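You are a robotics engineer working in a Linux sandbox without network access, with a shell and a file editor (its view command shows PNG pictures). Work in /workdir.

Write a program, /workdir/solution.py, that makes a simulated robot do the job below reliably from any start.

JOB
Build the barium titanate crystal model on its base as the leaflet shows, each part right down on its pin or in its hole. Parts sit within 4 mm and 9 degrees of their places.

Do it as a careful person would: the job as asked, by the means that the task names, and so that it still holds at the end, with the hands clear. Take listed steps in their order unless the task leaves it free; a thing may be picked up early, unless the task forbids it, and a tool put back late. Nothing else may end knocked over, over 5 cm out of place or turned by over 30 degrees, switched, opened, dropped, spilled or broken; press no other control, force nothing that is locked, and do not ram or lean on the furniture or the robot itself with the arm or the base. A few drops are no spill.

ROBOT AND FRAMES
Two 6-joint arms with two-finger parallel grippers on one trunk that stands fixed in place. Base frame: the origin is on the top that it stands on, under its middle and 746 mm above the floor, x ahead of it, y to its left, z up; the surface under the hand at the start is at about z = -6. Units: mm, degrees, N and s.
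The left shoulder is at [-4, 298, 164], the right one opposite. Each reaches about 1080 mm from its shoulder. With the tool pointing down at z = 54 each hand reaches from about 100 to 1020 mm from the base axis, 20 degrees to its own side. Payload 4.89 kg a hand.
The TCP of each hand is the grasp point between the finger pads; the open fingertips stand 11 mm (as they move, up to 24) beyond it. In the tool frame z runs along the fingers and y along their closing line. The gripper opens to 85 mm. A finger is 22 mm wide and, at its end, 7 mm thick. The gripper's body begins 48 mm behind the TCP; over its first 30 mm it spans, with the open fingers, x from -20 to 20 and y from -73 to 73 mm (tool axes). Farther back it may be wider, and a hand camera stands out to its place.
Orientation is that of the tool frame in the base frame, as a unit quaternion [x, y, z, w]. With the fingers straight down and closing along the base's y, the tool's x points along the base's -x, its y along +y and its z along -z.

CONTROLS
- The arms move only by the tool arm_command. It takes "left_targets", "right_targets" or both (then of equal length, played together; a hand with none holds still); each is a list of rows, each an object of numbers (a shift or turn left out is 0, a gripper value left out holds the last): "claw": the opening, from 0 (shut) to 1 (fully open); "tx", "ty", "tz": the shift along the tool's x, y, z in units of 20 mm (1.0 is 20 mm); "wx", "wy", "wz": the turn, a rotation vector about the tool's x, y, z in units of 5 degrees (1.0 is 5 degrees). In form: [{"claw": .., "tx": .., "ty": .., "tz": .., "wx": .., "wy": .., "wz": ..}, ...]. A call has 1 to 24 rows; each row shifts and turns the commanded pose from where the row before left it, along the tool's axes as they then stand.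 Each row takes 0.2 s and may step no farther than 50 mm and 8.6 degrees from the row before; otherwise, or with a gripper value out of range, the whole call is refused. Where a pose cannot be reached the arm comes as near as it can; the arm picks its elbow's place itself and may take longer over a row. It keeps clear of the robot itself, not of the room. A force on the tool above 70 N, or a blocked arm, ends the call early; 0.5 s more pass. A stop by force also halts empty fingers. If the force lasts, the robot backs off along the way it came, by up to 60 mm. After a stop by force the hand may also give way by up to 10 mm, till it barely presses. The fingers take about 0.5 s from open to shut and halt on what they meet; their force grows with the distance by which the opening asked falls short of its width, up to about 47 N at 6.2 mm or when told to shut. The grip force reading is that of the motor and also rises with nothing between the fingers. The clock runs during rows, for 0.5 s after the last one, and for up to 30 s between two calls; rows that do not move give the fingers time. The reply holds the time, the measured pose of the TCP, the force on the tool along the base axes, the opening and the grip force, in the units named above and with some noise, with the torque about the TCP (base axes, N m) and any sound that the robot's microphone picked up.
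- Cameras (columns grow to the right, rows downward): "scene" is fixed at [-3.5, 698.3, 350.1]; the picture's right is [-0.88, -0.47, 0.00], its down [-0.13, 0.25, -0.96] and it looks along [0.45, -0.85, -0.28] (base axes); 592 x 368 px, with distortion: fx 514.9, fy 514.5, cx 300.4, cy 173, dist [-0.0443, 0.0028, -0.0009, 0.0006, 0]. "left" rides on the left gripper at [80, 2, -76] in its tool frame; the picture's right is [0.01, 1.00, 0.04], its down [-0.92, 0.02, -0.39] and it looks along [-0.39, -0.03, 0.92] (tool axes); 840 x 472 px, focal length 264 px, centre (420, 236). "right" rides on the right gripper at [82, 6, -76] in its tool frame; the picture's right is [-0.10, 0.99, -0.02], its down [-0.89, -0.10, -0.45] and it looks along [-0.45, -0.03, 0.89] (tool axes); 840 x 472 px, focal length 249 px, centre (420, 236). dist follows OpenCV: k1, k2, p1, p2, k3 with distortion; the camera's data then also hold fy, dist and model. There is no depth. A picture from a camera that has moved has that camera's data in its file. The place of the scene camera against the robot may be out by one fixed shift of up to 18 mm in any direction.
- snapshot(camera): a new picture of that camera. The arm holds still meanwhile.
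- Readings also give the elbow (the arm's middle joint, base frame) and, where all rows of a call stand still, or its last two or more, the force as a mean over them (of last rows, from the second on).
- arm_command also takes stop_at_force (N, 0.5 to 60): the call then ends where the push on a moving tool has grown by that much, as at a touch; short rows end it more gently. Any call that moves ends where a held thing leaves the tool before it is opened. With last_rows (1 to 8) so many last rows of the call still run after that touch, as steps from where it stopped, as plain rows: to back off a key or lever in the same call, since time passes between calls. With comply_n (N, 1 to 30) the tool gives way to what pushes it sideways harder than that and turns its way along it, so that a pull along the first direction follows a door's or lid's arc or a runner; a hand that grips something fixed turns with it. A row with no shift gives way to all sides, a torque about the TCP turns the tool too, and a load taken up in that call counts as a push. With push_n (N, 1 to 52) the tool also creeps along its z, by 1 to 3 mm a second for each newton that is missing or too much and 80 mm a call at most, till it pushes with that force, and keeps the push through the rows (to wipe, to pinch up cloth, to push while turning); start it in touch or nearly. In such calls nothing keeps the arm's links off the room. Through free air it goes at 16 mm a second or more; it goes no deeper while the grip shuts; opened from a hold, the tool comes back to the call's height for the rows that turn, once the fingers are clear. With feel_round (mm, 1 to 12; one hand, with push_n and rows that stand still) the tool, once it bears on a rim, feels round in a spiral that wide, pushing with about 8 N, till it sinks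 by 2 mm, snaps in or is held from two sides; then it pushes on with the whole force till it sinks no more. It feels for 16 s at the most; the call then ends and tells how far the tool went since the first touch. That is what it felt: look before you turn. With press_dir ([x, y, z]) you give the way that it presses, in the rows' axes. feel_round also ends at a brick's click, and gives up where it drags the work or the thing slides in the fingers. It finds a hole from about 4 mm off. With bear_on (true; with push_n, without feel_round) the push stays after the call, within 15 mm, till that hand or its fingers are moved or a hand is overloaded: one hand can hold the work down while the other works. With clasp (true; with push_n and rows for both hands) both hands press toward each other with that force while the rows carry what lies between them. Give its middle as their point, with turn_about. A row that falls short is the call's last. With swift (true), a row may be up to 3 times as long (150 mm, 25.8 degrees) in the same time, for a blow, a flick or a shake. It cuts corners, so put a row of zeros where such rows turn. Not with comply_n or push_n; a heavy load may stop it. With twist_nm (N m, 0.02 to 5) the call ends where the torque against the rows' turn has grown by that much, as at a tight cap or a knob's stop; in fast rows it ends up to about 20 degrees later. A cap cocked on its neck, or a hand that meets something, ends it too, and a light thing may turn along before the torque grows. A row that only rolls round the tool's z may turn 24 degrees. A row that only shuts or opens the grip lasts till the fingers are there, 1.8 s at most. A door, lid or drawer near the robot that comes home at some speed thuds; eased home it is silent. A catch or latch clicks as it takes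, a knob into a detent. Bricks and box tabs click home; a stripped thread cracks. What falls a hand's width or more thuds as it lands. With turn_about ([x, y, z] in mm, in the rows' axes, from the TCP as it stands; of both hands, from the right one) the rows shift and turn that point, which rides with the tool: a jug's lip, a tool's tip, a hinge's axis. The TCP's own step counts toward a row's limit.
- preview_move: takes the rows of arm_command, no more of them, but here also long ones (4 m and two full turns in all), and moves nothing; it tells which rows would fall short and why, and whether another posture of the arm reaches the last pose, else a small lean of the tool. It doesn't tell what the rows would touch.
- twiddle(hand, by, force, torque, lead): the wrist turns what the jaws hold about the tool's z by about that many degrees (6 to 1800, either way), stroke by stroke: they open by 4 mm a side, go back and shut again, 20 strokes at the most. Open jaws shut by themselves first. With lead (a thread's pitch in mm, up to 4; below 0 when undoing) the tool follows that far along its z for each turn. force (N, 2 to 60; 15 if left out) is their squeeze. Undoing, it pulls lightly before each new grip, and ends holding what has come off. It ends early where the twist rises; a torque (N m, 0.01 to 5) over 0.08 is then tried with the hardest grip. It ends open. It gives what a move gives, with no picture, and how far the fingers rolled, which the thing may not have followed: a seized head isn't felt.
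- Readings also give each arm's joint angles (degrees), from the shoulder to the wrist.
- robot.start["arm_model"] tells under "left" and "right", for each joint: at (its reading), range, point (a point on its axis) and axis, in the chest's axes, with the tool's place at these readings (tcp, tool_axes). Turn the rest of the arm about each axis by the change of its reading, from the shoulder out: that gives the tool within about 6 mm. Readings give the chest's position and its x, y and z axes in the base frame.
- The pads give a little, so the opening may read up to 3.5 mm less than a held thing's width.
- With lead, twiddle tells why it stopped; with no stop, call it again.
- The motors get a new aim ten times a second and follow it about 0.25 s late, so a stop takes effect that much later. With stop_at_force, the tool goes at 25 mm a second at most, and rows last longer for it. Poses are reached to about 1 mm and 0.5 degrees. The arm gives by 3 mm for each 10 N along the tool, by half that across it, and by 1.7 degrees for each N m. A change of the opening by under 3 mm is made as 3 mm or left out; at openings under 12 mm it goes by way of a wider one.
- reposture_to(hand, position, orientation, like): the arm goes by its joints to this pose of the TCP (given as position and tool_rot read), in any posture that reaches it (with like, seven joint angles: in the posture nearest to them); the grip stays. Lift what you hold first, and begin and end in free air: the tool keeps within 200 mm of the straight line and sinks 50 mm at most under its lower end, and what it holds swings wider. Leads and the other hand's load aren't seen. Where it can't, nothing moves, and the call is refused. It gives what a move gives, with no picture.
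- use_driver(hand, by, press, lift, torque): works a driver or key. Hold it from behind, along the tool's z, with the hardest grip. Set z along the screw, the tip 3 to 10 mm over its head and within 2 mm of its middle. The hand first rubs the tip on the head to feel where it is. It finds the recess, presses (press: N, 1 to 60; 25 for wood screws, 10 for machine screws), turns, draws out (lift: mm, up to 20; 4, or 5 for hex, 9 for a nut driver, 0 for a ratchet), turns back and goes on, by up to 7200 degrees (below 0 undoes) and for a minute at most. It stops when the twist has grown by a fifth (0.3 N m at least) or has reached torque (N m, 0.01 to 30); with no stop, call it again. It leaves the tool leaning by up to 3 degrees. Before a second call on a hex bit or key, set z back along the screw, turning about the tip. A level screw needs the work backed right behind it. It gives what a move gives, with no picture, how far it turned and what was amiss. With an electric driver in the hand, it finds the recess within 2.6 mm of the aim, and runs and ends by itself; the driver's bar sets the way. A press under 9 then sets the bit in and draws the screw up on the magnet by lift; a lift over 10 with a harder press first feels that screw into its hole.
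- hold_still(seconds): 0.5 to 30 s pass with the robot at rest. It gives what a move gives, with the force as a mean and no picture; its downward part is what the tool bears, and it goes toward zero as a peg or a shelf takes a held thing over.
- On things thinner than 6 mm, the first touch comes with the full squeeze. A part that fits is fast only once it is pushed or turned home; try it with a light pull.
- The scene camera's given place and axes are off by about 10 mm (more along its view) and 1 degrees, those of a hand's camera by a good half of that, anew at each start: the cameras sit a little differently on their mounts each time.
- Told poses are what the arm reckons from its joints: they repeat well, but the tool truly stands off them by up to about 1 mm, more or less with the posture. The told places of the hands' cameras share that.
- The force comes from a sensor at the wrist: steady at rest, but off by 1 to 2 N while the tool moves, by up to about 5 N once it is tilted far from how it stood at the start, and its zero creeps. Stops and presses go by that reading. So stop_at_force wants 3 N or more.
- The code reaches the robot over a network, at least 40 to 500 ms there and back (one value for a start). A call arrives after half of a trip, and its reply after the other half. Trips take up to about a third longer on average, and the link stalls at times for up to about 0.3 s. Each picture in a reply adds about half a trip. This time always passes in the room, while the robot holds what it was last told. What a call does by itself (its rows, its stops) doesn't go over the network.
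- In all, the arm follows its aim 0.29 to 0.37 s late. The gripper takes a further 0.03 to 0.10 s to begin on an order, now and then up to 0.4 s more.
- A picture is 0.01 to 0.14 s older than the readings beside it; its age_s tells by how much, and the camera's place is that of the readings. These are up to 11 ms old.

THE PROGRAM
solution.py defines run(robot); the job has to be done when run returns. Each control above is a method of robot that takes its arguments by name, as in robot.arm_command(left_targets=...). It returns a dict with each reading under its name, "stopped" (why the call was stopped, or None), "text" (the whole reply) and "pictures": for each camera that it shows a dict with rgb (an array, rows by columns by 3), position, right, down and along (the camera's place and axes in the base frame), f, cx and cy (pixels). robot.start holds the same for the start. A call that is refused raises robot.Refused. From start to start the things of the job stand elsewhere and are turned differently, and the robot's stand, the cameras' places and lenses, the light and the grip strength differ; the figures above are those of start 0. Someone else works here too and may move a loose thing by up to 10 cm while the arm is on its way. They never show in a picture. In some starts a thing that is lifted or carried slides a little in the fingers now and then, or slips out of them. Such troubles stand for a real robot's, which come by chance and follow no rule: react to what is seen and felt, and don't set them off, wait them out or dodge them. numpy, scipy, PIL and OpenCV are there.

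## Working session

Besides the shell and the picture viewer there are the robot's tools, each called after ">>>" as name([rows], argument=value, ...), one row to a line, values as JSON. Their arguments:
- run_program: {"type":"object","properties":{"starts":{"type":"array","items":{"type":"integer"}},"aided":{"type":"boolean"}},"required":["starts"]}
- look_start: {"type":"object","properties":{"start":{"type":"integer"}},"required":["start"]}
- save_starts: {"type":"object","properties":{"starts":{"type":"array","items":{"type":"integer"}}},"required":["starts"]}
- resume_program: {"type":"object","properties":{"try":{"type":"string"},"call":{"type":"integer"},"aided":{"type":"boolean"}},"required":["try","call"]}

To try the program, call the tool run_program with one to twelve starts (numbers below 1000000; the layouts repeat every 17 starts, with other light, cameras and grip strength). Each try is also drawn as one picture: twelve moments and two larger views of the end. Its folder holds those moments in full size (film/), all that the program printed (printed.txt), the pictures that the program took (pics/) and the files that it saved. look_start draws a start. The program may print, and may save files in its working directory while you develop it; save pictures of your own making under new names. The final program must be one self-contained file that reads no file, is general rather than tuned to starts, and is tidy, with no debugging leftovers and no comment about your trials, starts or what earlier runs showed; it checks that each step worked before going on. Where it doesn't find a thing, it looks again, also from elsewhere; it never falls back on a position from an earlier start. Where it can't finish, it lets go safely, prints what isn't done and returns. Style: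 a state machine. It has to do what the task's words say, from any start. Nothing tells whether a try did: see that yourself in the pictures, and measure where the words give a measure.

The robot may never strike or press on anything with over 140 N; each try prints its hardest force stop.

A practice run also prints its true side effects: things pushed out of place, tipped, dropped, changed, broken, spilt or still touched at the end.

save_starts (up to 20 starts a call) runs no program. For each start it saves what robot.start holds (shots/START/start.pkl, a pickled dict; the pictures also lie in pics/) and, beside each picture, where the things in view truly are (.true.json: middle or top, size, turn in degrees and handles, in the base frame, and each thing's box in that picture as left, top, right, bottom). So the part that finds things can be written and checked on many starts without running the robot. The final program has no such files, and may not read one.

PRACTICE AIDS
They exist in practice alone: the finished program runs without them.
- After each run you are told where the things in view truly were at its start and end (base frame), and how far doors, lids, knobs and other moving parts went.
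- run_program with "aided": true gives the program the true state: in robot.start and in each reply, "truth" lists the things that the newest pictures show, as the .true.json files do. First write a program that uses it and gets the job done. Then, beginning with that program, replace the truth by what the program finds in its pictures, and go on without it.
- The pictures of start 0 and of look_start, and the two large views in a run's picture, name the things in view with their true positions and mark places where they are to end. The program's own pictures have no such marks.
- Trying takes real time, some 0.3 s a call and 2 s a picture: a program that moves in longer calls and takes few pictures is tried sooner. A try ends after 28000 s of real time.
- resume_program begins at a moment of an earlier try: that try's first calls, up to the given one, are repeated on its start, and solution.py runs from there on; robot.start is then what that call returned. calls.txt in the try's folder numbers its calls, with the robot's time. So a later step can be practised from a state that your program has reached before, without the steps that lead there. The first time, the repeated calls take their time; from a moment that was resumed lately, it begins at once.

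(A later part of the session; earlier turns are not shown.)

```bash
cd /workdir && cat dev/src/60_arm.py dev/src/70_rig.py
```

```text
# ---------------------------------------------------------------- one arm

MAST = Link(np.array([10.0, 0.0, 50.0]), np.array([-155.0, 0.0, 810.0]), 42)
GIVE = 0.3  # mm that the arm yields to each newton


class Setback(Exception):
    """A step has gone wrong; the text says how."""


class Hand:
    """One arm: its readings, the pose last commanded, the part that it holds, and the shape of its links."""

    def __init__(self, robot, side):
        self.robot, self.side = robot, side
        self.sign = 1 if side == "left" else -1
        self.foot = np.array([60.0, 420.0 * self.sign, 0.0])
        self.mount = Mount()
        self.hold = None
        self.read(robot.start)
        self.aim = self.gripper

    def read(self, reply):
        axes = Rotation.from_quat(reply[self.side + "_tool_rot"]).as_matrix()
        self.gripper = Gripper(reply[self.side + "_position"], axes, reply[self.side + "_grip_width"])
        self.force = np.array(reply[self.side + "_wrist_force"])

    def take(self, part):
        """Note that a part now sits so in the fingers."""
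        self.hold = (part, self.gripper)

    def load(self, pose=None):
        """The held part, with the gripper as it stands or at another pose."""
        return self.hold[0].carried(self.hold[1], pose or self.gripper)

    def radius(self, pose):
        return norm((pose.wrist - self.foot)[:2])

    def facing(self, pose):
        aside = np.arcsin(min(WRIST_ASIDE / self.radius(pose), 1))
        return bearing(pose.wrist - self.foot) + self.sign * np.degrees(aside)

    def twist(self, pose):
        return wrap(tool_yaw(swing(pose.axis, -UP) @ pose.axes) - self.facing(pose))

    def links(self, pose):
        """The arm's links from its column outward, or None where the pose is out of easy reach."""
        ahead, left = heading(self.facing(pose)), heading(self.facing(pose) + 90)
        inward, shoulder = -self.sign * left, self.foot + SHOULDER_HEIGHT * UP
        onward = unit(np.cross(pose.axis, left))
        knuckle = pose.wrist - 100 * onward
        out, up = (knuckle - shoulder) @ ahead, (knuckle - shoulder)[2]
        span = np.hypot(out, up)
        if self.radius(pose) < 165 or not 150 < span < 800:
            return None
        rise = np.arctan2(up, out) + np.arccos((UPPER_ARM ** 2 + span ** 2 - FOREARM ** 2) / (2 * UPPER_ARM * span))
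        elbow = shoulder + UPPER_ARM * (np.cos(rise) * ahead + np.sin(rise) * UP)
        return [Link(self.foot + 130 * UP, shoulder, 60),
                Link(shoulder + 38 * inward, shoulder + 158 * inward, 60),
                Link(shoulder + 138 * inward, elbow + 138 * inward, 50),
                Link(elbow + 138 * inward, elbow + 7 * inward, 58),
                Link(elbow + 7 * inward, knuckle - 127 * inward, 38),
                Link(knuckle - 157 * inward, knuckle, 40),
                Link(knuckle - 20 * onward, pose.wrist, 40),
                Link(pose.wrist - 20 * pose.axis, pose.wrist + 40 * pose.axis, 40)]

    def tool(self, pose):
        """The gripper at a pose, with what it holds."""
        return [pose.opened(self.gripper.width), self.load(pose)] if self.hold else [pose]

    def bodies(self, pose):
        return [*self.tool(pose), *(self.links(pose) or [])]

    def silhouette(self):
        """The gripper and the links as they stand."""
        return [self.gripper, *(self.links(self.gripper) or [])]

    def fits(self, pose, obstacles, margin, spare=0.0):
        """Whether the arm can take a pose with its links free and the tool a margin away from the obstacles."""
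        links = self.links(pose)
        if links is None or abs(self.twist(pose)) > 160 - spare or not clear(links, [MAST, *obstacles], spare):
            return False
        tool, trunk = self.tool(pose), [Link(self.foot, links[0].end, 75), *links[1:5], MAST]
        return clear(tool, trunk, 12 + spare) and clear(tool, obstacles, margin + spare)

    def between(self, start, goal, share):
        """A pose on the way from one to another that neither winds the wrist too far nor brings it too near."""
        def blend(value):
            return (1 - share) * value(start) + share * value(goal)

        yaw = blend(lambda pose: self.facing(pose) + self.twist(pose))
        axes = swing(-UP, blend(lambda pose: pose.axis)) @ tool_axes(yaw)
        pose = Gripper(blend(lambda pose: pose.origin), axes, goal.width)
        lack = min(self.radius(start), self.radius(goal), 280) - self.radius(pose)
        return pose.moved(max(lack, 0) * heading(bearing(pose.wrist - self.foot)))

    def leg(self, start, goal, step=None):
        """Poses for the rows from one pose to another, easing in and out."""
        step = step or (30.0 if self.hold else 45.0)
        count = max(int(norm(goal.origin - start.origin) / step), 1)
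        while count < 200:
            speeds = np.minimum((np.minimum(np.arange(count), np.arange(count)[::-1]) + 0.7) / 2.4, 1)
            poses = [self.between(start, goal, share) for share in np.cumsum(speeds) / speeds.sum()]
            haste = max(max(norm(b.origin - a.origin) / step, norm(rotvec_of(a.axes.T @ b.axes)) / 8.2) / speed
                        for a, b, speed in zip([start, *poses], poses, speeds))
            if haste <= 1:
                return poses if haste > 0.001 else []
            count = max(count + 1, int(haste * speeds.sum()))
        raise Setback(f"the {self.side} arm has no smooth way")

    def rows(self, poses):
        """The robot's argument that leads the commanded pose through some poses."""
        rows = []
        for last, pose in zip([self.aim, *poses], poses):
            steps = np.r_[(pose.origin - last.origin) @ last.axes / 20, rotvec_of(last.axes.T @ pose.axes) / 5]
            rows.append(dict(zip(("tx", "ty", "tz", "wx", "wy", "wz"), steps.tolist())))
            if pose.width != last.width:
                rows[-1]["claw"] = pose.width / MAX_WIDTH
        return {self.side + "_targets": rows}

    def can_follow(self, poses):
        sample = poses[::-(len(poses) // 24 + 1)][::-1]
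        text = self.robot.preview_move(**self.rows(sample))["text"]
        note("preview", text[:200], poses[-1].origin) if "fall short" in text else 0
        return "fall short" not in text

    def follow(self, poses, **options):
        """Play poses as rows. False if the tool was stopped on the way."""
        for first in range(0, len(poses), 24):
            chunk = poses[first:first + 24]
            reply = self.robot.arm_command(**self.rows(chunk), **options)
            self.read(reply)
            self.aim = chunk[-1]
            note(self.side, len(chunk), "t", reply["t"], self.aim.origin, "err", self.gripper.origin - self.aim.origin, rotvec_of(self.gripper.axes @ self.aim.axes.T), "F", self.force, "w", self.gripper.width, reply["stopped"], extras(reply))
            if reply["stopped"] is not None or norm(self.gripper.origin - self.aim.origin) > 6:
                self.track(1.0)
                return False
            self.track(0.3 if norm(self.force) < 3 else 0.1)
        return True

    def track(self, gain):
        """Draw the reckoned aim toward the readings, since the rows' small errors add up."""
        rotation = turn(gain * rotvec_of(self.gripper.axes @ self.aim.axes.T))
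        self.aim = self.aim.moved(gain * (self.gripper.origin - self.aim.origin), rotation)

    def go(self, goal, step=None, **options):
        return self.follow(self.leg(self.aim, goal, step), **options)

    def rise(self, height, step=12.0):
        return self.go(self.aim.moved(height * UP), step)

    def open_to(self, width):
        self.follow([self.aim.opened(width)] * 2)


# ---------------------------------------------------------------- both arms in the scene

class Scene:
    """What is known of the workplace."""

    def __init__(self):
        self.base = None
        self.room, self.trays, self.loose, self.placed = [], [], [], {}

    def things(self, *apart):
        """The kit's pieces, apart from some."""
        things = [self.base, *self.trays, *self.loose, *self.placed.values()]
        return [thing for thing in things if thing is not None and thing not in apart]

    def obstacles(self, *apart):
        return [*self.things(*apart), *self.room]

    def doubtful(self):
        """The space over the trays, as long as a part may stand there unseen."""
        return [Box(tray.origin, tray.axes, [*(Tray.HALF + 5), 122]) for tray in self.trays if self.lacking()]

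    def ground(self, points):
        """The points of the table, the trays or the base that lie under some points."""
        under = np.array(points, float)
        under[..., 2] = self.base.table
        for board in [*self.trays, self.base]:
            over = (abs(board.local(under)[..., :2]) < board.HALF).all(-1)
            under[..., 2] = np.where(over, board.origin[2], under[..., 2])
        return under

    def lacking(self, more=()):
        """The kinds of which not all parts are known, even with some more."""
        known = Counter(part.kind for part in [*self.loose, *self.placed.values(), *more])
        return Counter(seat.kind for seat in SEATS) - known

    def next_seat(self):
        return next((seat for seat in SEATS if seat not in self.placed), None)

    def seated(self, seat):
        """A part as it is to sit in a seat."""
        pose = self.base.at(seat.place), self.base.axes, self.base.scale
        return Frame(*pose) if seat.kind is FRAME else Part(seat.kind, *pose)

    def sits(self, part, seat):
        """Whether a part is right down in a seat."""
        away = part.centre - self.seated(seat).centre
        note("offset", away, part.tilt) if norm(away) < 20 else 0
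        return (part.kind is seat.kind and norm(away[:2]) < 3.2 and abs(away[2]) < 2.8
                and part.tilt < (2 if seat.kind is FRAME else 8))

    def shows(self, seat, views):
        """Whether some views show the part in a seat to be right down."""
        part = self.placed[seat]
        found = seek(part, views, self.things(part), [1, 1, 2, 1.5, 1.5, 0.5], part.centre)
        note("shown", part.kind.name, found.support, found.count)
        return found.support > SURE and self.sits(found.thing, seat)

    def move_base(self, base):
        self.placed = {seat: part.carried(self.base, base) for seat, part in self.placed.items()}
        self.base = base

    def follow_base(self, views):
        others = self.things(self.base)
        found = max((fit_base(self.base, view, others) for view in views), key=lambda each: each.support * each.count)
        found = fit(found.thing, views, others, [1, 1, 1, 0, 0, 1], reaches=(3, 2))
        note("follow base", found.thing.origin - self.base.origin, found.support, found.count)
        if found.support > 0.55 and found.count > 150:
            self.move_base(found.thing)

    def gone(self, view):
        """The nearby loose parts whose places a view shows to be empty."""
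        fits = {part: fit(part, [view], self.things(part), [1, 1, 1, 0, 0, 0], reaches=(3, 2))
                for part in self.loose if norm(part.centre - view.eye) < 300}
        note("neighbours", *(f"{part.kind.name[:2]}{found.support:.2f}" for part, found in fits.items() if found.count > 35))
        return [part for part, found in fits.items() if found.count > 35 and found.support < 0.22]

    def review(self, views, centre):
        """Bring all that is known of the place round a centre up to date."""
        def near(thing, reach=165):
            return abs(thing.bounds()[0] - centre)[:2].max() < reach

        if near(self.base):
            self.follow_base(views)
        for part in list(filter(near, self.loose)):
            self.loose.remove(part)
            self.loose += refind(part, views, self.things())
        for index, tray in enumerate(self.trays):
            if near(tray, 200):
                board, score = find_tray(views, tray.origin, 280, tray.scale, self.things(tray))
                note("tray", board.origin, score)
                if score > 0.6 and (norm(board.origin - tray.origin) > 2 or not tray.posts):
                    self.trays[index] = board
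        self.loose += find_parts(views, centre, 190, self)
        self.trays = [tray if tray.posts or not near(tray, 200) else furnish(tray, views, self.loose)
                      for tray in self.trays]
        for seat, part in product(SEATS, self.loose):
            if seat not in self.placed and self.sits(part, seat):
                self.loose.remove(part)
                self.placed[seat] = self.seated(seat)


def camera_pose(eye, target, yaw, width):
    """A gripper with its camera at the eye, leaning no more than is needed to have the target well in view."""
    x, y, z = tool_axes(yaw).T @ unit(target - eye)
    pitch = np.degrees(np.arctan2(x, np.hypot(y, z))) + 7
    roll = -np.degrees(np.arctan2(y, z))
    axes = tool_axes(yaw) @ turn([roll - np.clip(roll, -30, 30), 0, 0]) @ turn([0, pitch - np.clip(pitch, -12, 0), 0])
    return Gripper(eye - axes @ CAMERA_PLACE, axes, width)


def framed(pose, points):
    """Which points the camera of a gripper has in view, clear of its fingers."""
    x, y, z = (pose.local(points) - CAMERA_PLACE).T
    return (x < 0.22 * z) & (x > -0.72 * z) & (abs(y) < 1.2 * z)


class Rig:
    """Moves the two arms about without touching the scene or each other, and takes pictures."""
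    MARGIN, SPARE, ARM_MARGIN = 15.0, 3.0, 25.0

    def __init__(self, robot, scene):
        self.robot, self.scene = robot, scene
        self.hands = [Hand(robot, "left"), Hand(robot, "right")]
        self.random, self.variety = np.random.default_rng(0), 0.0

    def other(self, hand):
        return self.hands[hand is self.hands[0]]

    def nearest(self, point):
        return self.hands[int(point[1] < self.scene.base.origin[1] - 1)]

    def pause(self):
        """Let things come to rest, and take fresh readings."""
        reply = self.robot.hold_still(seconds=1.5)
        for hand in self.hands:
            hand.read(reply)

    def picture(self, hand):
        picture = self.robot.snapshot(camera=hand.side)["pictures"][hand.side]
        return View(picture, hand.mount, [body for each in self.hands for body in each.silhouette()])

    def cheapest(self, options, extra_cost=lambda option: 0):
        """Pairs of cost and option give the options in the order of their whole cost.

        The extra cost is worked out only as needed, and None rules an option out.
        The variety shuffles the order a little, so that a second attempt differs from the first."""
        queue = [(cost + self.variety * self.random.random(), False, index) for index, (cost, _) in enumerate(options)]
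        heapq.heapify(queue)
        while queue:
            cost, whole, index = heapq.heappop(queue)
            if whole:
                yield options[index][1]
            elif (extra := extra_cost(options[index][1])) is not None:
                heapq.heappush(queue, (cost + extra, True, index))

    def routes(self, hand, goal):
        """Lists of poses that lead up, across as low as is safe, and down to a goal: direct, then by a detour."""
        obstacles, start, wide = self.scene.obstacles(), hand.aim, max(hand.aim.width, goal.width)
        shunned = [*obstacles, *self.scene.doubtful()]
        if not hand.fits(goal, obstacles, 0, self.SPARE):
            return

        def free(poses):
            return all(hand.fits(pose.opened(wide), shunned, self.MARGIN) for pose in poses)

        heights = max(start.origin[2], goal.origin[2]) + np.array([0, 25, 50, 80, 110, 150, 200, 270])
        levels = [[pose.moved((height - pose.origin[2]) * UP) for pose in (start, goal)] for height in heights]
        for detour in (False, True):
            for first, last in filter(free, [[start, goal], *levels]):
                middle = hand.between(first, last, 0.5)
                hub = middle.moved((hand.foot + [340, -170 * hand.sign, 0] - middle.wrist) * [1, 1, 0])
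                crossing = hand.leg(first, hub) + hand.leg(hub, last) if detour else hand.leg(first, last)
                descent = hand.leg(last, goal)
                if free(crossing) and all(hand.fits(pose, obstacles, 1.5) for pose in descent):
                    yield [*hand.leg(start, first), *crossing, *descent] or [goal]
                    break

    def apart(self, hand, poses, bodies):
        return all(clear(hand.bodies(pose), bodies, self.ARM_MARGIN) for pose in poses)

    def step_aside(self, hand, goal):
        """Go to a goal if there is a way past the other arm as it stands."""
        other = self.other(hand)
        for route in self.routes(hand, goal):
            if self.apart(hand, route[2:], other.bodies(other.aim)) and hand.can_follow(route):
                self.drive(hand, route)
                return True
        return False

    def make_way(self, hand, poses):
        """Take the other arm out of the way of some poses of a hand. False if that can't be done."""
        other = self.other(hand)
        if self.apart(hand, poses, other.bodies(other.aim)):
            return True
        places = [other.foot + reach * heading(other.sign * angle) + height * UP for reach in (340, 430, 530)
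                  for angle in (-40, -25, -10, 5, 25) for height in (220, 330, 460)]
        places.sort(key=lambda place: norm(place - other.aim.origin))
        rests = (Gripper(place, tool_axes(0), other.aim.width) for place in places)
        return any(self.apart(hand, poses[::-1], other.bodies(rest)) and self.step_aside(other, rest) for rest in rests)

    def drive(self, hand, route):
        if not hand.follow(route):
            raise Setback(f"the {hand.side} arm was stopped on its way")

    def try_move(self, hand, goal, then=()):
        """Go to a goal if there is a way to it and on through the poses that are to follow."""
        for route in self.routes(hand, goal):
            if self.make_way(hand, [*route[2:], goal, *then]) and hand.can_follow([*route, *then]):
                self.drive(hand, route)
                return True
        return False

    def withdraw(self, hand):
        """Take a hand high up on its own side of the base."""
        aside = self.scene.base.origin[1] + 280 * hand.sign
        return any(self.try_move(hand, Gripper([ahead, aside, 300], tool_axes(0), hand.aim.width)) for ahead in (350, 420))

    def effort(self, hand, pose):
        """About how many rows it takes to get to a pose."""
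        return max(norm(pose.origin - hand.aim.origin) / 45, abs(hand.twist(pose) - hand.twist(hand.aim)) / 8)

    def look_around(self, centre, spin=0.0):
        """Views of a place from four sides, or from as near to these as a hand gets, that cover it all over."""
        hand, views = self.nearest(centre), []
        if norm((self.other(hand).aim.origin - centre)[:2]) < 250:
            self.withdraw(self.other(hand))
        points = centre + np.array(list(product((-110, -40, 40, 110), (-125, -45, 45, 125), (5, 95))))
        wanted = np.ones(len(points))
        for side in spin + hand.sign * np.array([-50, -130, 130, 50]):
            options = []
            for out, height, shift in product((210, 150, 90, 30, -60), (260, 320), (0, -25, 25, -55, 55)):
                eye = centre + out * heading(side + shift) + height * UP
                for yaw in range(-90, 91, 30) if all(norm(eye - view.eye) > 70 for view in views) else ():
                    pose = camera_pose(eye, centre + 30 * UP, yaw, MAX_WIDTH)
                    awkward = height + abs(out - 160) + 2 * abs(shift) + angle_between(pose.axis, -UP)
                    missed = wanted @ ~framed(pose, points) / wanted.sum()
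                    options.append((self.effort(hand, pose) + awkward / 4 + 120 * missed, pose))
            if any(self.try_move(hand, pose) for pose in self.cheapest(options) if self.roomy(hand, pose)):
                views.append(self.picture(hand))
                wanted[framed(hand.aim, points)] /= 2
        return views

    def roomy(self, hand, pose):
        return hand.fits(pose, [*self.scene.obstacles(), *self.scene.doubtful()], self.MARGIN, self.SPARE)

    def watch(self, hand, part):
        """A view of a part from the other hand's camera, across the line of sight of this hand's own."""
        other, scene = self.other(hand), self.scene
        screens, target = [*scene.things(part), part, hand.gripper], (2 * part.centre + scene.base.origin) / 3
        sight = unit(hand.gripper.at(CAMERA_PLACE) - part.origin)

        def dimness(eye):
            shown = unhidden(eye, joined(part.outlines(eye)).points, screens).mean()
            sine = norm(np.cross(sight, unit(eye - part.origin)))
            return norm(eye - part.centre) / max(sine, 0.01) / max(shown, 0.01) ** 0.5 / 3

        eye = other.aim.at(CAMERA_PLACE)
        ideal = camera_pose(eye, target, other.facing(other.aim) + other.twist(other.aim), 0)
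        stay = angle_between(ideal.axis, other.aim.axis) < 16 and not self.variety
        options = [(dimness(eye) - 40, other.aim)] if stay else []
        for angle, out, height in product(range(-100, 101, 25), (190, 250, 330), (150, 200, 250, 320)):
            eye = np.r_[part.centre[:2], scene.base.origin[2] + height] + out * heading(other.sign * 100 + angle)
            cost = dimness(eye)
            for yaw in (-45, 0, 45):
                pose = camera_pose(eye, target, yaw, 20)
                options.append((cost + self.effort(other, pose) + angle_between(pose.axis, -UP) / 3, pose))
        strokes = [hand.aim.moved(height * UP) for height in (-40, 0, 50)]
        for pose in self.cheapest(options):
            if pose is other.aim or (self.roomy(other, pose) and self.apart(hand, strokes, other.bodies(pose))
                                     and self.step_aside(other, pose)):
                return self.picture(other)
        raise Setback("there is no place to watch from")
```

```bash
cd /workdir && cat dev/src/80_grasp.py dev/src/90_job.py
```

```text
# ---------------------------------------------------------------- planning grasps

Grasp = namedtuple("Grasp", "hand part pose width shallow")
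HOVER, LET_GO, LEAST_GAP, GOOD_GAP = 55.0, 16.0, 2.0, 8.0


def crowding(gap):
    """The cost of a narrow gap, in rows of travel."""
    return 1.5 * max(GOOD_GAP - gap, 0) ** 2


def head_up(part, pose):
    """The part, with that end counted as its top which points toward a gripper, if both ends are alike."""
    return part.reversed() if part.kind.reversible and part.axis @ pose.axes @ [-0.1, 0, 1] > 0 else part


def holds(part):
    """Where a part can be gripped: the point, the tool's yaw, the width there and the bite."""
    kind, scale = part.kind, part.scale
    if kind is FRAME:
        return [(part.centre + HALF_CELL * scale * out + shift * along, bearing(out) + side,
                 kind.grip_width * scale, kind.bite)
                for (out, along), side, shift in product(part.sides(), (90, -90), (0, 11, -11, 22, -22))]
    if kind.flank and not part.stands:
        return [(end.level(kind.flank), bearing(end.axis) + 180, 10.0 * scale, 11.0) for end in (part, part.reversed())]
    first = 0 if part.stands else bearing(part.axis)
    return [(part.level(kind.grip_height), first + yaw, kind.grip_width * scale, kind.bite) for yaw in range(0, 360, 15)]


def grasp_options(rig, part):
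    """Ways to put open fingers round a part, each with the cost of its awkwardness."""
    pitches = (0, 15, -15, 30, -30, 45) if part.stands else (0, 15, -15, 30, -30, 45, 55, 63)
    lean = swing(UP, part.axis if part.stands and part.kind.flank else UP)
    for (point, yaw, width, bite), pitch in product(holds(part), pitches):
        axes, headroom = lean @ tool_axes(yaw, pitch), (point - rig.scene.ground(point))[2] - LEAST_GAP - 0.2
        full = bite * -axes[2, 2] + 11 * abs(axes[2, 0])
        for gap, less in product((8.0, 4.5), (0.0, 3.0, 6.0) if part.kind.drilled else (0.0,)):
            depth = min(full - less, headroom)
            pose = Gripper(point - (fingertip(width) - bite) * axes[:, 2] + (full - depth) * UP, axes, width + 2 * gap)
            slant = angle_between(head_up(part, pose).axis, -pose.axis)
            cost = abs(pitch) / 3 + slant * 2 / 3 + abs(wrap(yaw)) / 12 + 4 * (8 - gap) + 3 * (full - depth)
            cost += 3 * (norm(point - part.centre) - HALF_CELL * part.scale) if part.kind is FRAME else 0
            for hand in rig.hands:
                far = 0 if hand is rig.nearest(point) else 45
                yield cost + far, Grasp(hand, part, pose, width, headroom < 7)


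def stroke_cost(hand, pose, shut_width, obstacles):
    """The cost of crowding where fingers come down, shut or open, and go up again; None if they would touch."""
    poses = [pose, pose.opened(shut_width)]
    if hand.links(pose) is None or not clear(poses, obstacles, LEAST_GAP):
        return None
    ends = [pose, pose.moved(max(150 - pose.origin[2] / 3, HOVER) * UP)]
    if not all(hand.fits(end, [], 0, Rig.SPARE) for end in ends):
        return None
    links = clearance([link for end in ends for link in hand.links(end)], obstacles, GOOD_GAP)
    raised = [each.moved(height * UP) for each in poses for height in (6, 30)]
    gap = clearance(raised, obstacles, GOOD_GAP)
    return crowding(gap) + crowding(links) if links > Rig.SPARE and gap > LEAST_GAP else None


def grasps(rig, parts, can_seat):
    """Ways to take one of some parts, the best first."""
    def extra_cost(grasp):
        hand, part, pose = grasp[:3]
        if hand.links(pose) is None or not clear(hand.bodies(pose), [part], LEAST_GAP):
            return None
        cost = stroke_cost(hand, pose, grasp.width, rig.scene.obstacles(part))
        return cost if cost is None or can_seat(hand, part, pose.opened(grasp.width)) else cost + 70

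    return rig.cheapest([option for part in parts for option in grasp_options(rig, part)], extra_cost)


def seating_pose(part, pose, goal, spin=0.0):
    """Where a gripper that holds a part has to be to have it upright at a goal, turned about the vertical by spin."""
    part = head_up(part, pose)
    rotation = turn(spin * UP) @ swing(part.axis, UP)
    if part.kind is FRAME:
        rotation = turn(wrap(bearing(goal.axes[:, 0]) - bearing(rotation @ part.axes[:, 0]), 90) * UP) @ rotation
    return pose.moved(goal.origin - part.origin, rotation, part.origin).opened(0)


def seatings(rig, hand, part, pose, goal):
    """The poses in which a gripper can leave a part upright at a goal, the best first."""
    ends = [seating_pose(part, pose, goal, spin) for spin in range(0, 360, 90 if goal.kind is FRAME else 15)]
    options = [(abs(hand.twist(end) - hand.twist(pose)) / 30 + abs(tool_yaw(end.axes)) / 10, end) for end in ends]
    obstacles = rig.scene.obstacles(part)
    return rig.cheapest(options, lambda end: stroke_cost(hand, end.opened(pose.width + LET_GO), pose.width, obstacles))


def restings(rig, hand):
    """Poses in which the held part can be left on a tray, with how far it slides into a holder there.

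    Those that leave it upright come first, then those that leave it as it is held."""
    scene, part = rig.scene, hand.load()
    spots = [(tray, tray.at([x, y, 0])) for tray in scene.trays for x in range(-84, 85, 14) for y in range(-105, 106, 14)]

    def room(tray, spot):
        around = min(clearance_of(spot + 15 * UP, scene.obstacles(tray)[:1] + scene.loose), 90)
        posts = min([norm(spot - tray.at([x, y, 0])) - radius for x, y, radius, _ in tray.posts]
                    + [abs(tray.local(spot)[1] - y) for y in tray.battens] + [40])
        return around + 2 * posts - norm(spot - part.centre) / 10

    spots = [spot for tray, spot in sorted(spots, key=lambda each: -room(*each))[:60:4]]
    if part.kind.shafts:
        entry = part.kind.shafts[0][1]
        places = [tray.at([x, y, max(height - entry, 0)]) for tray in scene.trays
                  for x, y, radius, height in tray.posts if radius > 5]
        places.sort(key=lambda place: norm(place - part.centre) / 10 - min(clearance_of(place, scene.loose), 90))
    else:
        entry, places = 0.0, spots
    for place in places:
        goal = part.moved(place - part.origin, swing(part.axis, UP))
        if clear([goal], scene.loose, 10) and clear([goal.moved(20 * UP)], scene.things(), 1):
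            yield from ((pose, entry) for pose in islice(seatings(rig, hand, part, hand.gripper, goal), 3))
    lowest = min((points[:, 2] - radii).min() for points, radii in (body.cloud() for body in hand.tool(hand.aim)))
    for spot, lift in product(spots, (1, 16)):
        pose = hand.aim.moved(spot - np.r_[part.centre[:2], lowest - lift])
        if clear(hand.tool(pose), scene.things(), 0):
            yield pose, 0.0


# ---------------------------------------------------------------- the job

class State(Enum):
    PREPARE = auto()
    SURVEY = auto()
    APPROACH = auto()
    GRASP = auto()
    CARRY = auto()
    ALIGN = auto()
    INSERT = auto()
    RELEASE = auto()
    LAY_DOWN = auto()
    RECOVER = auto()
    INSPECT = auto()
    FINISH = auto()
    DONE = auto()


class Builder:
    """The state machine. Each state is a method that does its step, checks it and names the next state."""
    PATIENCE, TOUCH, PUSH, STANDOFF = 14, 5.0, 9.0, 20.0

    def __init__(self, robot):
        self.robot, self.scene = robot, Scene()
        self.rig = Rig(robot, self.scene)
        self.prepared, self.to_survey = False, []
        self.setbacks = self.attempts = self.inspections = 0
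        self.seat = self.hand = self.plan = self.target = None

    def run(self):
        state = State.PREPARE
        while state is not State.DONE:
            note("==", state.name, len(self.scene.placed), checkpoint(self, state))
            try:
                state = getattr(self, state.name.lower())()
            except (Setback, self.robot.Refused, ValueError) as trouble:
                note("!!", trouble, traceback.format_exc() if isinstance(trouble, ValueError) else "")
                print(f"{state.name.lower()}: {trouble}")
                self.setbacks += 1
                state = State.DONE if state is State.FINISH else State.RECOVER
            self.rig.variety = 15.0 * np.clip(self.setbacks - 1, 0, 4)
            if self.setbacks > self.PATIENCE and state is not State.DONE:
                state = State.FINISH

    def prepare(self):
        """Find the base, the trays and the surroundings, and calibrate both cameras on the base."""
        rig, scene = self.rig, self.scene
        for hand in rig.hands:
            rig.drive(hand, hand.leg(hand.aim, hand.aim.moved((350 - hand.aim.origin[2]) * UP).opened(MAX_WIDTH)))
        ahead, aside = ((340, -40), (420, -20), (340, 60))[self.setbacks % 3]
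        for hand in rig.hands:
            post = Gripper([ahead, aside + 240 * hand.sign, 345], tool_axes(0, 8), MAX_WIDTH)
            rig.drive(hand, hand.leg(hand.aim, post))
        overviews = [rig.picture(hand) for hand in rig.hands]
        base, score = find_base(overviews, np.array([ahead, aside, 15.0]), 330, np.arange(0.9, 1.07, 0.04))
        if score < 0.6:
            raise Setback("the base is not to be seen")
        for overview in overviews:
            overview.mount.gains = plate_gains(base, [overview])
            overview.balance()
        for hand, overview in zip(rig.hands, overviews):
            self.lay_out(base, overviews)
            base = self.calibrate(hand, base, overview)
        self.lay_out(base, overviews)
        self.prepared, self.setbacks = True, 0
        self.search()
        return State.SURVEY

    def lay_out(self, base, overviews):
        scene = self.scene
        scene.base, scene.room = base, find_room(overviews, base)
        beside = base.at(UP * (TRAY_HEIGHT - BASE_HEIGHT))
        scene.trays = [find_tray([view], beside + 290 * heading(side), 310, base.scale, [base])[0]
                       for side, view in zip((90, -90), overviews)]
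        scene.unseen = [Box(tray.origin, tray.axes, [*(Tray.HALF + 5), 122]) for tray in scene.trays]
        note("layout", base.origin, base.scale, [tray.origin for tray in scene.trays])

    def calibrate(self, hand, base, overview):
        views = [overview]
        for yaw, pitch, out in ((-70, -15, 30), (-25, 25, 40), (20, -25, 10), (70, 10, 50),
                                (40, 20, 20), (0, -20, -20), (-45, 0, 0), (0, 10, -10)):
            place = base.origin + out * heading(hand.sign * yaw) + 150 * UP
            pose = Gripper(place, tool_axes(hand.sign * yaw, pitch), MAX_WIDTH)
            if self.rig.roomy(hand, pose) and self.rig.try_move(hand, pose):
                views.append(self.rig.picture(hand))
            if len(views) > 4:
                found = calibrate(calibrate(base, views).thing, views)
                note("calibrated", found.support, found.count, found.thing.origin, found.thing.scale, hand.mount.error)
                if found.support > 0.85 and found.count > 4:
                    hand.mount.gains = plate_gains(found.thing, views)
                    overview.balance()
                    return found.thing
        raise Setback(f"the {hand.side} camera can't be calibrated")

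    def search(self, *places):
        """Plan to survey some places, and then the trays, the base and the mat for as long as a part is missing."""
        scene = self.scene
        mat = [scene.base.origin + [ahead, side * aside, 0]
               for ahead, aside in ((-200, 130), (190, 320), (0, 480)) for side in (1, -1)]
        spots = scene.ground([*places, *(tray.origin for tray in scene.trays), scene.base.origin, *mat])
        self.to_survey = [spot for index, spot in enumerate(spots) if (norm(spots[:index] - spot) > 40).all()]

    def survey(self):
        """Look at a place from all sides, and note the tray and the loose parts there."""
        scene, centre = self.scene, self.to_survey.pop(0)
        views = self.rig.look_around(centre, 30.0 * (self.setbacks % 3))
        if len(views) > 1:
            scene.review(views, centre)
        note(centre, len(views), [(type(t).__name__, round(bearing(t.axes[:, 0]))) for t in scene.trays], "lacking", [k.name for k in scene.lacking()], "tilted", *(f"{p.kind.name} {p.origin} {p.tilt:.1f};" for p in scene.loose if p.tilt > 4))
        if not scene.lacking():
            self.to_survey = []
        return State.SURVEY if self.to_survey else State.APPROACH

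    def can_seat(self, hand, part, pose):
        """Whether a part so gripped can go straight to its seat. A ball that has rolled is first set upright."""
        goal = self.scene.seated(self.seat)
        return (part.stands or not part.kind.drilled) and any(seatings(self.rig, hand, part, pose, goal))

    def approach(self):
        """Choose a part for the next seat, go over it and make sure that all is still as it was."""
        rig, scene = self.rig, self.scene
        self.seat = scene.next_seat()
        if self.seat is None:
            return State.INSPECT
        parts = [part for part in scene.loose if part.kind is self.seat.kind]
        for plan in islice(grasps(rig, parts, self.can_seat), 60):
            hand, part, pose = plan[:3]
            high = max(HOVER, scene.base.table + 175 - pose.origin[2])
            if rig.try_move(hand, pose.moved(high * UP), then=[pose]):
                break
        else:
            self.search(*(part.centre for part in parts))
            raise Setback(f"no {self.seat.kind.name} is within reach")
        self.hand = hand
        for height in [high, HOVER] if high > HOVER + 30 else [high]:
            if height != high:
                rig.drive(hand, hand.leg(hand.aim, pose.moved(height * UP)))
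            view = rig.picture(hand)
            lean = 1.5 if part.stands and part.kind.shafts else 0.3
            found = seek(part, [view], scene.things(part), [2, 2, 0.3, lean, lean, 1], part.centre)
            note("sighted", part.kind.name, found.thing.centre - part.centre, found.support, found.count, tool_yaw(pose.axes), pose.axis, pose.width)
            gone = [part] if found.support < 0.33 else scene.gone(view) if self.setbacks < 2 else []
            if gone:
                self.search(gone[0].centre)
                raise Setback(f"a {gone[0].kind.name} is no longer where it was")
            pose = pose.carried(part, found.thing)
            scene.loose[scene.loose.index(part)] = part = found.thing
        self.plan = plan._replace(part=part, pose=pose)
        return State.GRASP

    def grasp(self):
        """Come down round the part, shut the fingers and draw it straight up."""
        hand, part, pose, _, shallow = self.plan
        over, near, low = (pose.moved(height * UP) for height in (hand.aim.origin[2] - pose.origin[2] - 3, 12, -6))
        descent = [over, *hand.leg(over, near, 20), *(hand.leg(near, low, 1.3) if shallow else hand.leg(near, pose, 4))]
        touched = not hand.follow(descent, stop_at_force=self.TOUCH)
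        if touched and hand.gripper.origin[2] > pose.origin[2] + 1.5:
            hand.rise(HOVER)
            self.search(part.centre)
            raise Setback(f"the fingers met something beside the {part.kind.name}")
        if touched:
            hand.rise(1.5 + max(hand.force[2], 0) * GIVE)
        hand.open_to(0)
        hand.take(head_up(part, hand.gripper))
        self.scene.loose.remove(part)
        self.attempts = 0
        self.check_hold()
        hand.go(hand.aim.moved(28 * (part.axis if part.stands and part.kind.shafts else UP)), 12)
        self.check_hold()
        return State.CARRY if self.can_seat(hand, hand.load(), hand.gripper) else State.LAY_DOWN

    def holding(self):
        hand = self.hand
        return bool(hand and hand.hold) and hand.gripper.width > 1.5

    def check_hold(self):
        if not self.holding():
            raise Setback(f"the {self.seat.kind.name} is not in the fingers")

    def carry(self):
        """Bring the part over its seat."""
        hand = self.hand
        for pose in seatings(self.rig, hand, hand.load(), hand.gripper, self.scene.seated(self.seat)):
            if self.rig.try_move(hand, pose.moved((self.seat.entry + self.STANDOFF) * UP), then=[pose]):
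                self.check_hold()
                return State.ALIGN
        return State.LAY_DOWN

    def stereo(self, part):
        """Views of a part near the model from both hands, made to agree on where the base is."""
        scene = self.scene
        views = [self.rig.watch(self.hand, part), self.rig.picture(self.hand)]
        theirs, own = (fit_base(scene.base, view, [*scene.things(scene.base), part]) for view in views)
        note("base", own.thing.origin - scene.base.origin, own.support, own.count, theirs.thing.origin - scene.base.origin, theirs.support, theirs.count)
        if min(own.support, theirs.support) < 0.55:
            raise Setback("the base can't be made out")
        views[0].offset = own.thing.origin - theirs.thing.origin
        scene.move_base(own.thing)
        return views

    def see_load(self, *guesses):
        """Measure how the part sits in the fingers, in which it may have slid. Gives the views."""
        hand, part = self.hand, self.hand.load()
        views, axes, pads = self.stereo(part), hand.gripper.axes, hand.gripper.at(10 * UP)

        def best_of(starts, doubt):
            fits = [seek(start, views, self.scene.things(), doubt, pads, axes) for start in starts]
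            return max(fits, key=lambda each: each.support * each.count / (each.count + 20))

        found = best_of([part, *guesses], [1.5, 0.5, 1.5, 1, 2, 1])
        if found.support < 0.58 or self.attempts:
            slid = [part.moved(axes @ [aside, 0, along], turn(angle * axes[:, 1]), pads)
                    for along in range(-42, 19, 12) for aside in (-5, 5)
                    for angle in ((0,) if part.kind.drilled else (0, -15, 15, -32, 32))]
            found = best_of([found.thing, best_of(slid, [3, 0.7, 5, 2, 7, 2]).thing], [1, 0.5, 1, 1, 1.5, 1])
        note("load", (found.thing.origin - part.origin) @ hand.gripper.axes, rotvec_of(swing(part.axis, found.thing.axis)) @ hand.gripper.axes, found.support, found.count)
        if found.support < SURE:
            raise Setback(f"the {part.kind.name} can't be made out in the fingers")
        hand.take(found.thing)
        return views

    def true_seat(self, views):
        """The part as it is to enter its seat, by where the holes or tips that take it really are."""
        scene, goal = self.scene, self.scene.seated(self.seat)
        mouths = goal.feet() + self.seat.entry * goal.scale * UP
        shifts = np.zeros_like(mouths)
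        for (index, mouth), bearer in product(enumerate(mouths), scene.placed.values()):
            if norm(bearer.level(bearer.kind.length) - mouth) < 6:
                found = seek(bearer, views, [*scene.things(bearer), self.hand.load()], [0.5, 0.5, 0.5, 1, 1, 0])
                note("bearer", found.thing.level(bearer.kind.length) - mouth, found.thing.tilt, found.support, found.count)
                if found.support > SURE:
                    top = found.thing.centre if bearer.kind.drilled else found.thing.level(bearer.kind.length)
                    shifts[index, :2] = (top - mouth)[:2]
        arms = goal.feet() - goal.origin
        spin = np.degrees(np.cross(arms, shifts).sum(0) / max((arms ** 2).sum(), 1))
        return goal.moved(shifts.mean(0), turn(spin))

    def align(self):
        """Measure part and seat, and work out the pose in which the one sits in the other."""
        hand = self.hand
        goal = self.true_seat(self.see_load())
        self.target = seating_pose(hand.load(), hand.gripper, goal)
        over = self.target.moved((self.seat.entry + self.STANDOFF) * UP)
        if norm(over.origin - hand.aim.origin) > 8 or hand.load().tilt > 6:
            raise Setback(f"the {goal.kind.name} is not over its seat")
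        return State.INSERT

    def lower(self, target, entry):
        """Lower the held part gently until it bears. If it bears too high, feel round for the hole."""
        hand = self.hand
        over, near, under = (target.moved(height * UP) for height in (entry + 12, entry + 3, -3))
        hand.follow([*hand.leg(hand.aim, over, 10), near, *hand.leg(near, under, 2.2)], stop_at_force=self.PUSH)
        note("depth0", hand.gripper.origin - target.origin)
        if entry and 2.5 < hand.gripper.origin[2] - target.origin[2] < entry + 4 and self.holding():
            hand.follow([hand.aim] * 2, push_n=self.PUSH * (1 + self.attempts), feel_round=3,
                        press_dir=(-UP @ hand.aim.axes).tolist())
            hand.track(1.0)
            note("depth", hand.gripper.origin - target.origin)
        self.check_hold()

    def insert(self):
        """Put the part into its seat, and see that it is right down."""
        self.lower(self.target, self.seat.entry)
        self.see_load(self.scene.seated(self.seat))
        if not self.scene.sits(self.hand.load(), self.seat):
            raise Setback(f"the {self.seat.kind.name} did not go right down")
        return State.RELEASE

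    def let_go(self):
        hand = self.hand
        width, hand.hold = max(hand.gripper.width, self.plan.width), None
        hand.open_to(width + LET_GO)
        hand.rise(HOVER, 20)

    def release(self):
        """Let go, draw the hand up and see that the part has stayed."""
        scene, seat = self.scene, self.seat
        scene.placed[seat] = scene.seated(seat)
        self.let_go()
        if not scene.shows(seat, self.stereo(scene.placed[seat])):
            scene.loose.append(scene.placed.pop(seat))
            self.search(scene.base.origin)
            raise Setback(f"the {seat.kind.name} is not seen in its seat")
        self.setbacks = 0
        return State.APPROACH

    def lay_down(self):
        """Leave the held part on a tray, upright if that can be done, so as to take it anew."""
        hand = self.hand
        for pose, entry in restings(self.rig, hand):
            if self.rig.try_move(hand, pose.moved((entry + self.STANDOFF) * UP), then=[pose]):
                self.lower(pose, entry)
                self.scene.loose.append(hand.load())
                self.search(hand.load().centre)
                self.let_go()
                self.setbacks += 1
                return State.SURVEY
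        raise Setback(f"there is no place to lay the {self.seat.kind.name} down")

    def recover(self):
        """Get clear after a setback, and pick the job up again."""
        hand = self.hand
        self.rig.pause()
        if not self.prepared:
            return State.PREPARE
        if self.holding():
            hand.rise(25)
            self.attempts += 1
            return State.CARRY if self.attempts < 4 else State.LAY_DOWN
        if hand and hand.hold:
            self.search(hand.load().centre)
            hand.hold = None
            hand.rise(HOVER)
        return State.SURVEY if self.to_survey else State.APPROACH

    def inspect(self):
        """Look the finished model over, and go back to any part that is not in its seat."""
        scene = self.scene
        views = self.rig.look_around(scene.base.at(40 * UP))
        scene.follow_base(views)
        amiss = [seat for seat in SEATS if not scene.shows(seat, views)]
        for seat in amiss:
            scene.loose.append(scene.placed.pop(seat))
        self.inspections += 1
        self.search(scene.base.origin)
        return State.SURVEY if amiss and self.inspections < 3 else State.FINISH

    def finish(self):
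        """Report, put down what is still held, and draw both hands clear."""
        missing = [seat.kind.name for seat in SEATS if seat not in self.scene.placed]
        print("Not fitted: " + ", ".join(missing) if missing else "The model is built.")
        if self.holding():
            self.lay_down()
        for hand in self.rig.hands:
            self.rig.withdraw(hand)
        return State.DONE


def run(robot):
    Builder(robot).run()
```

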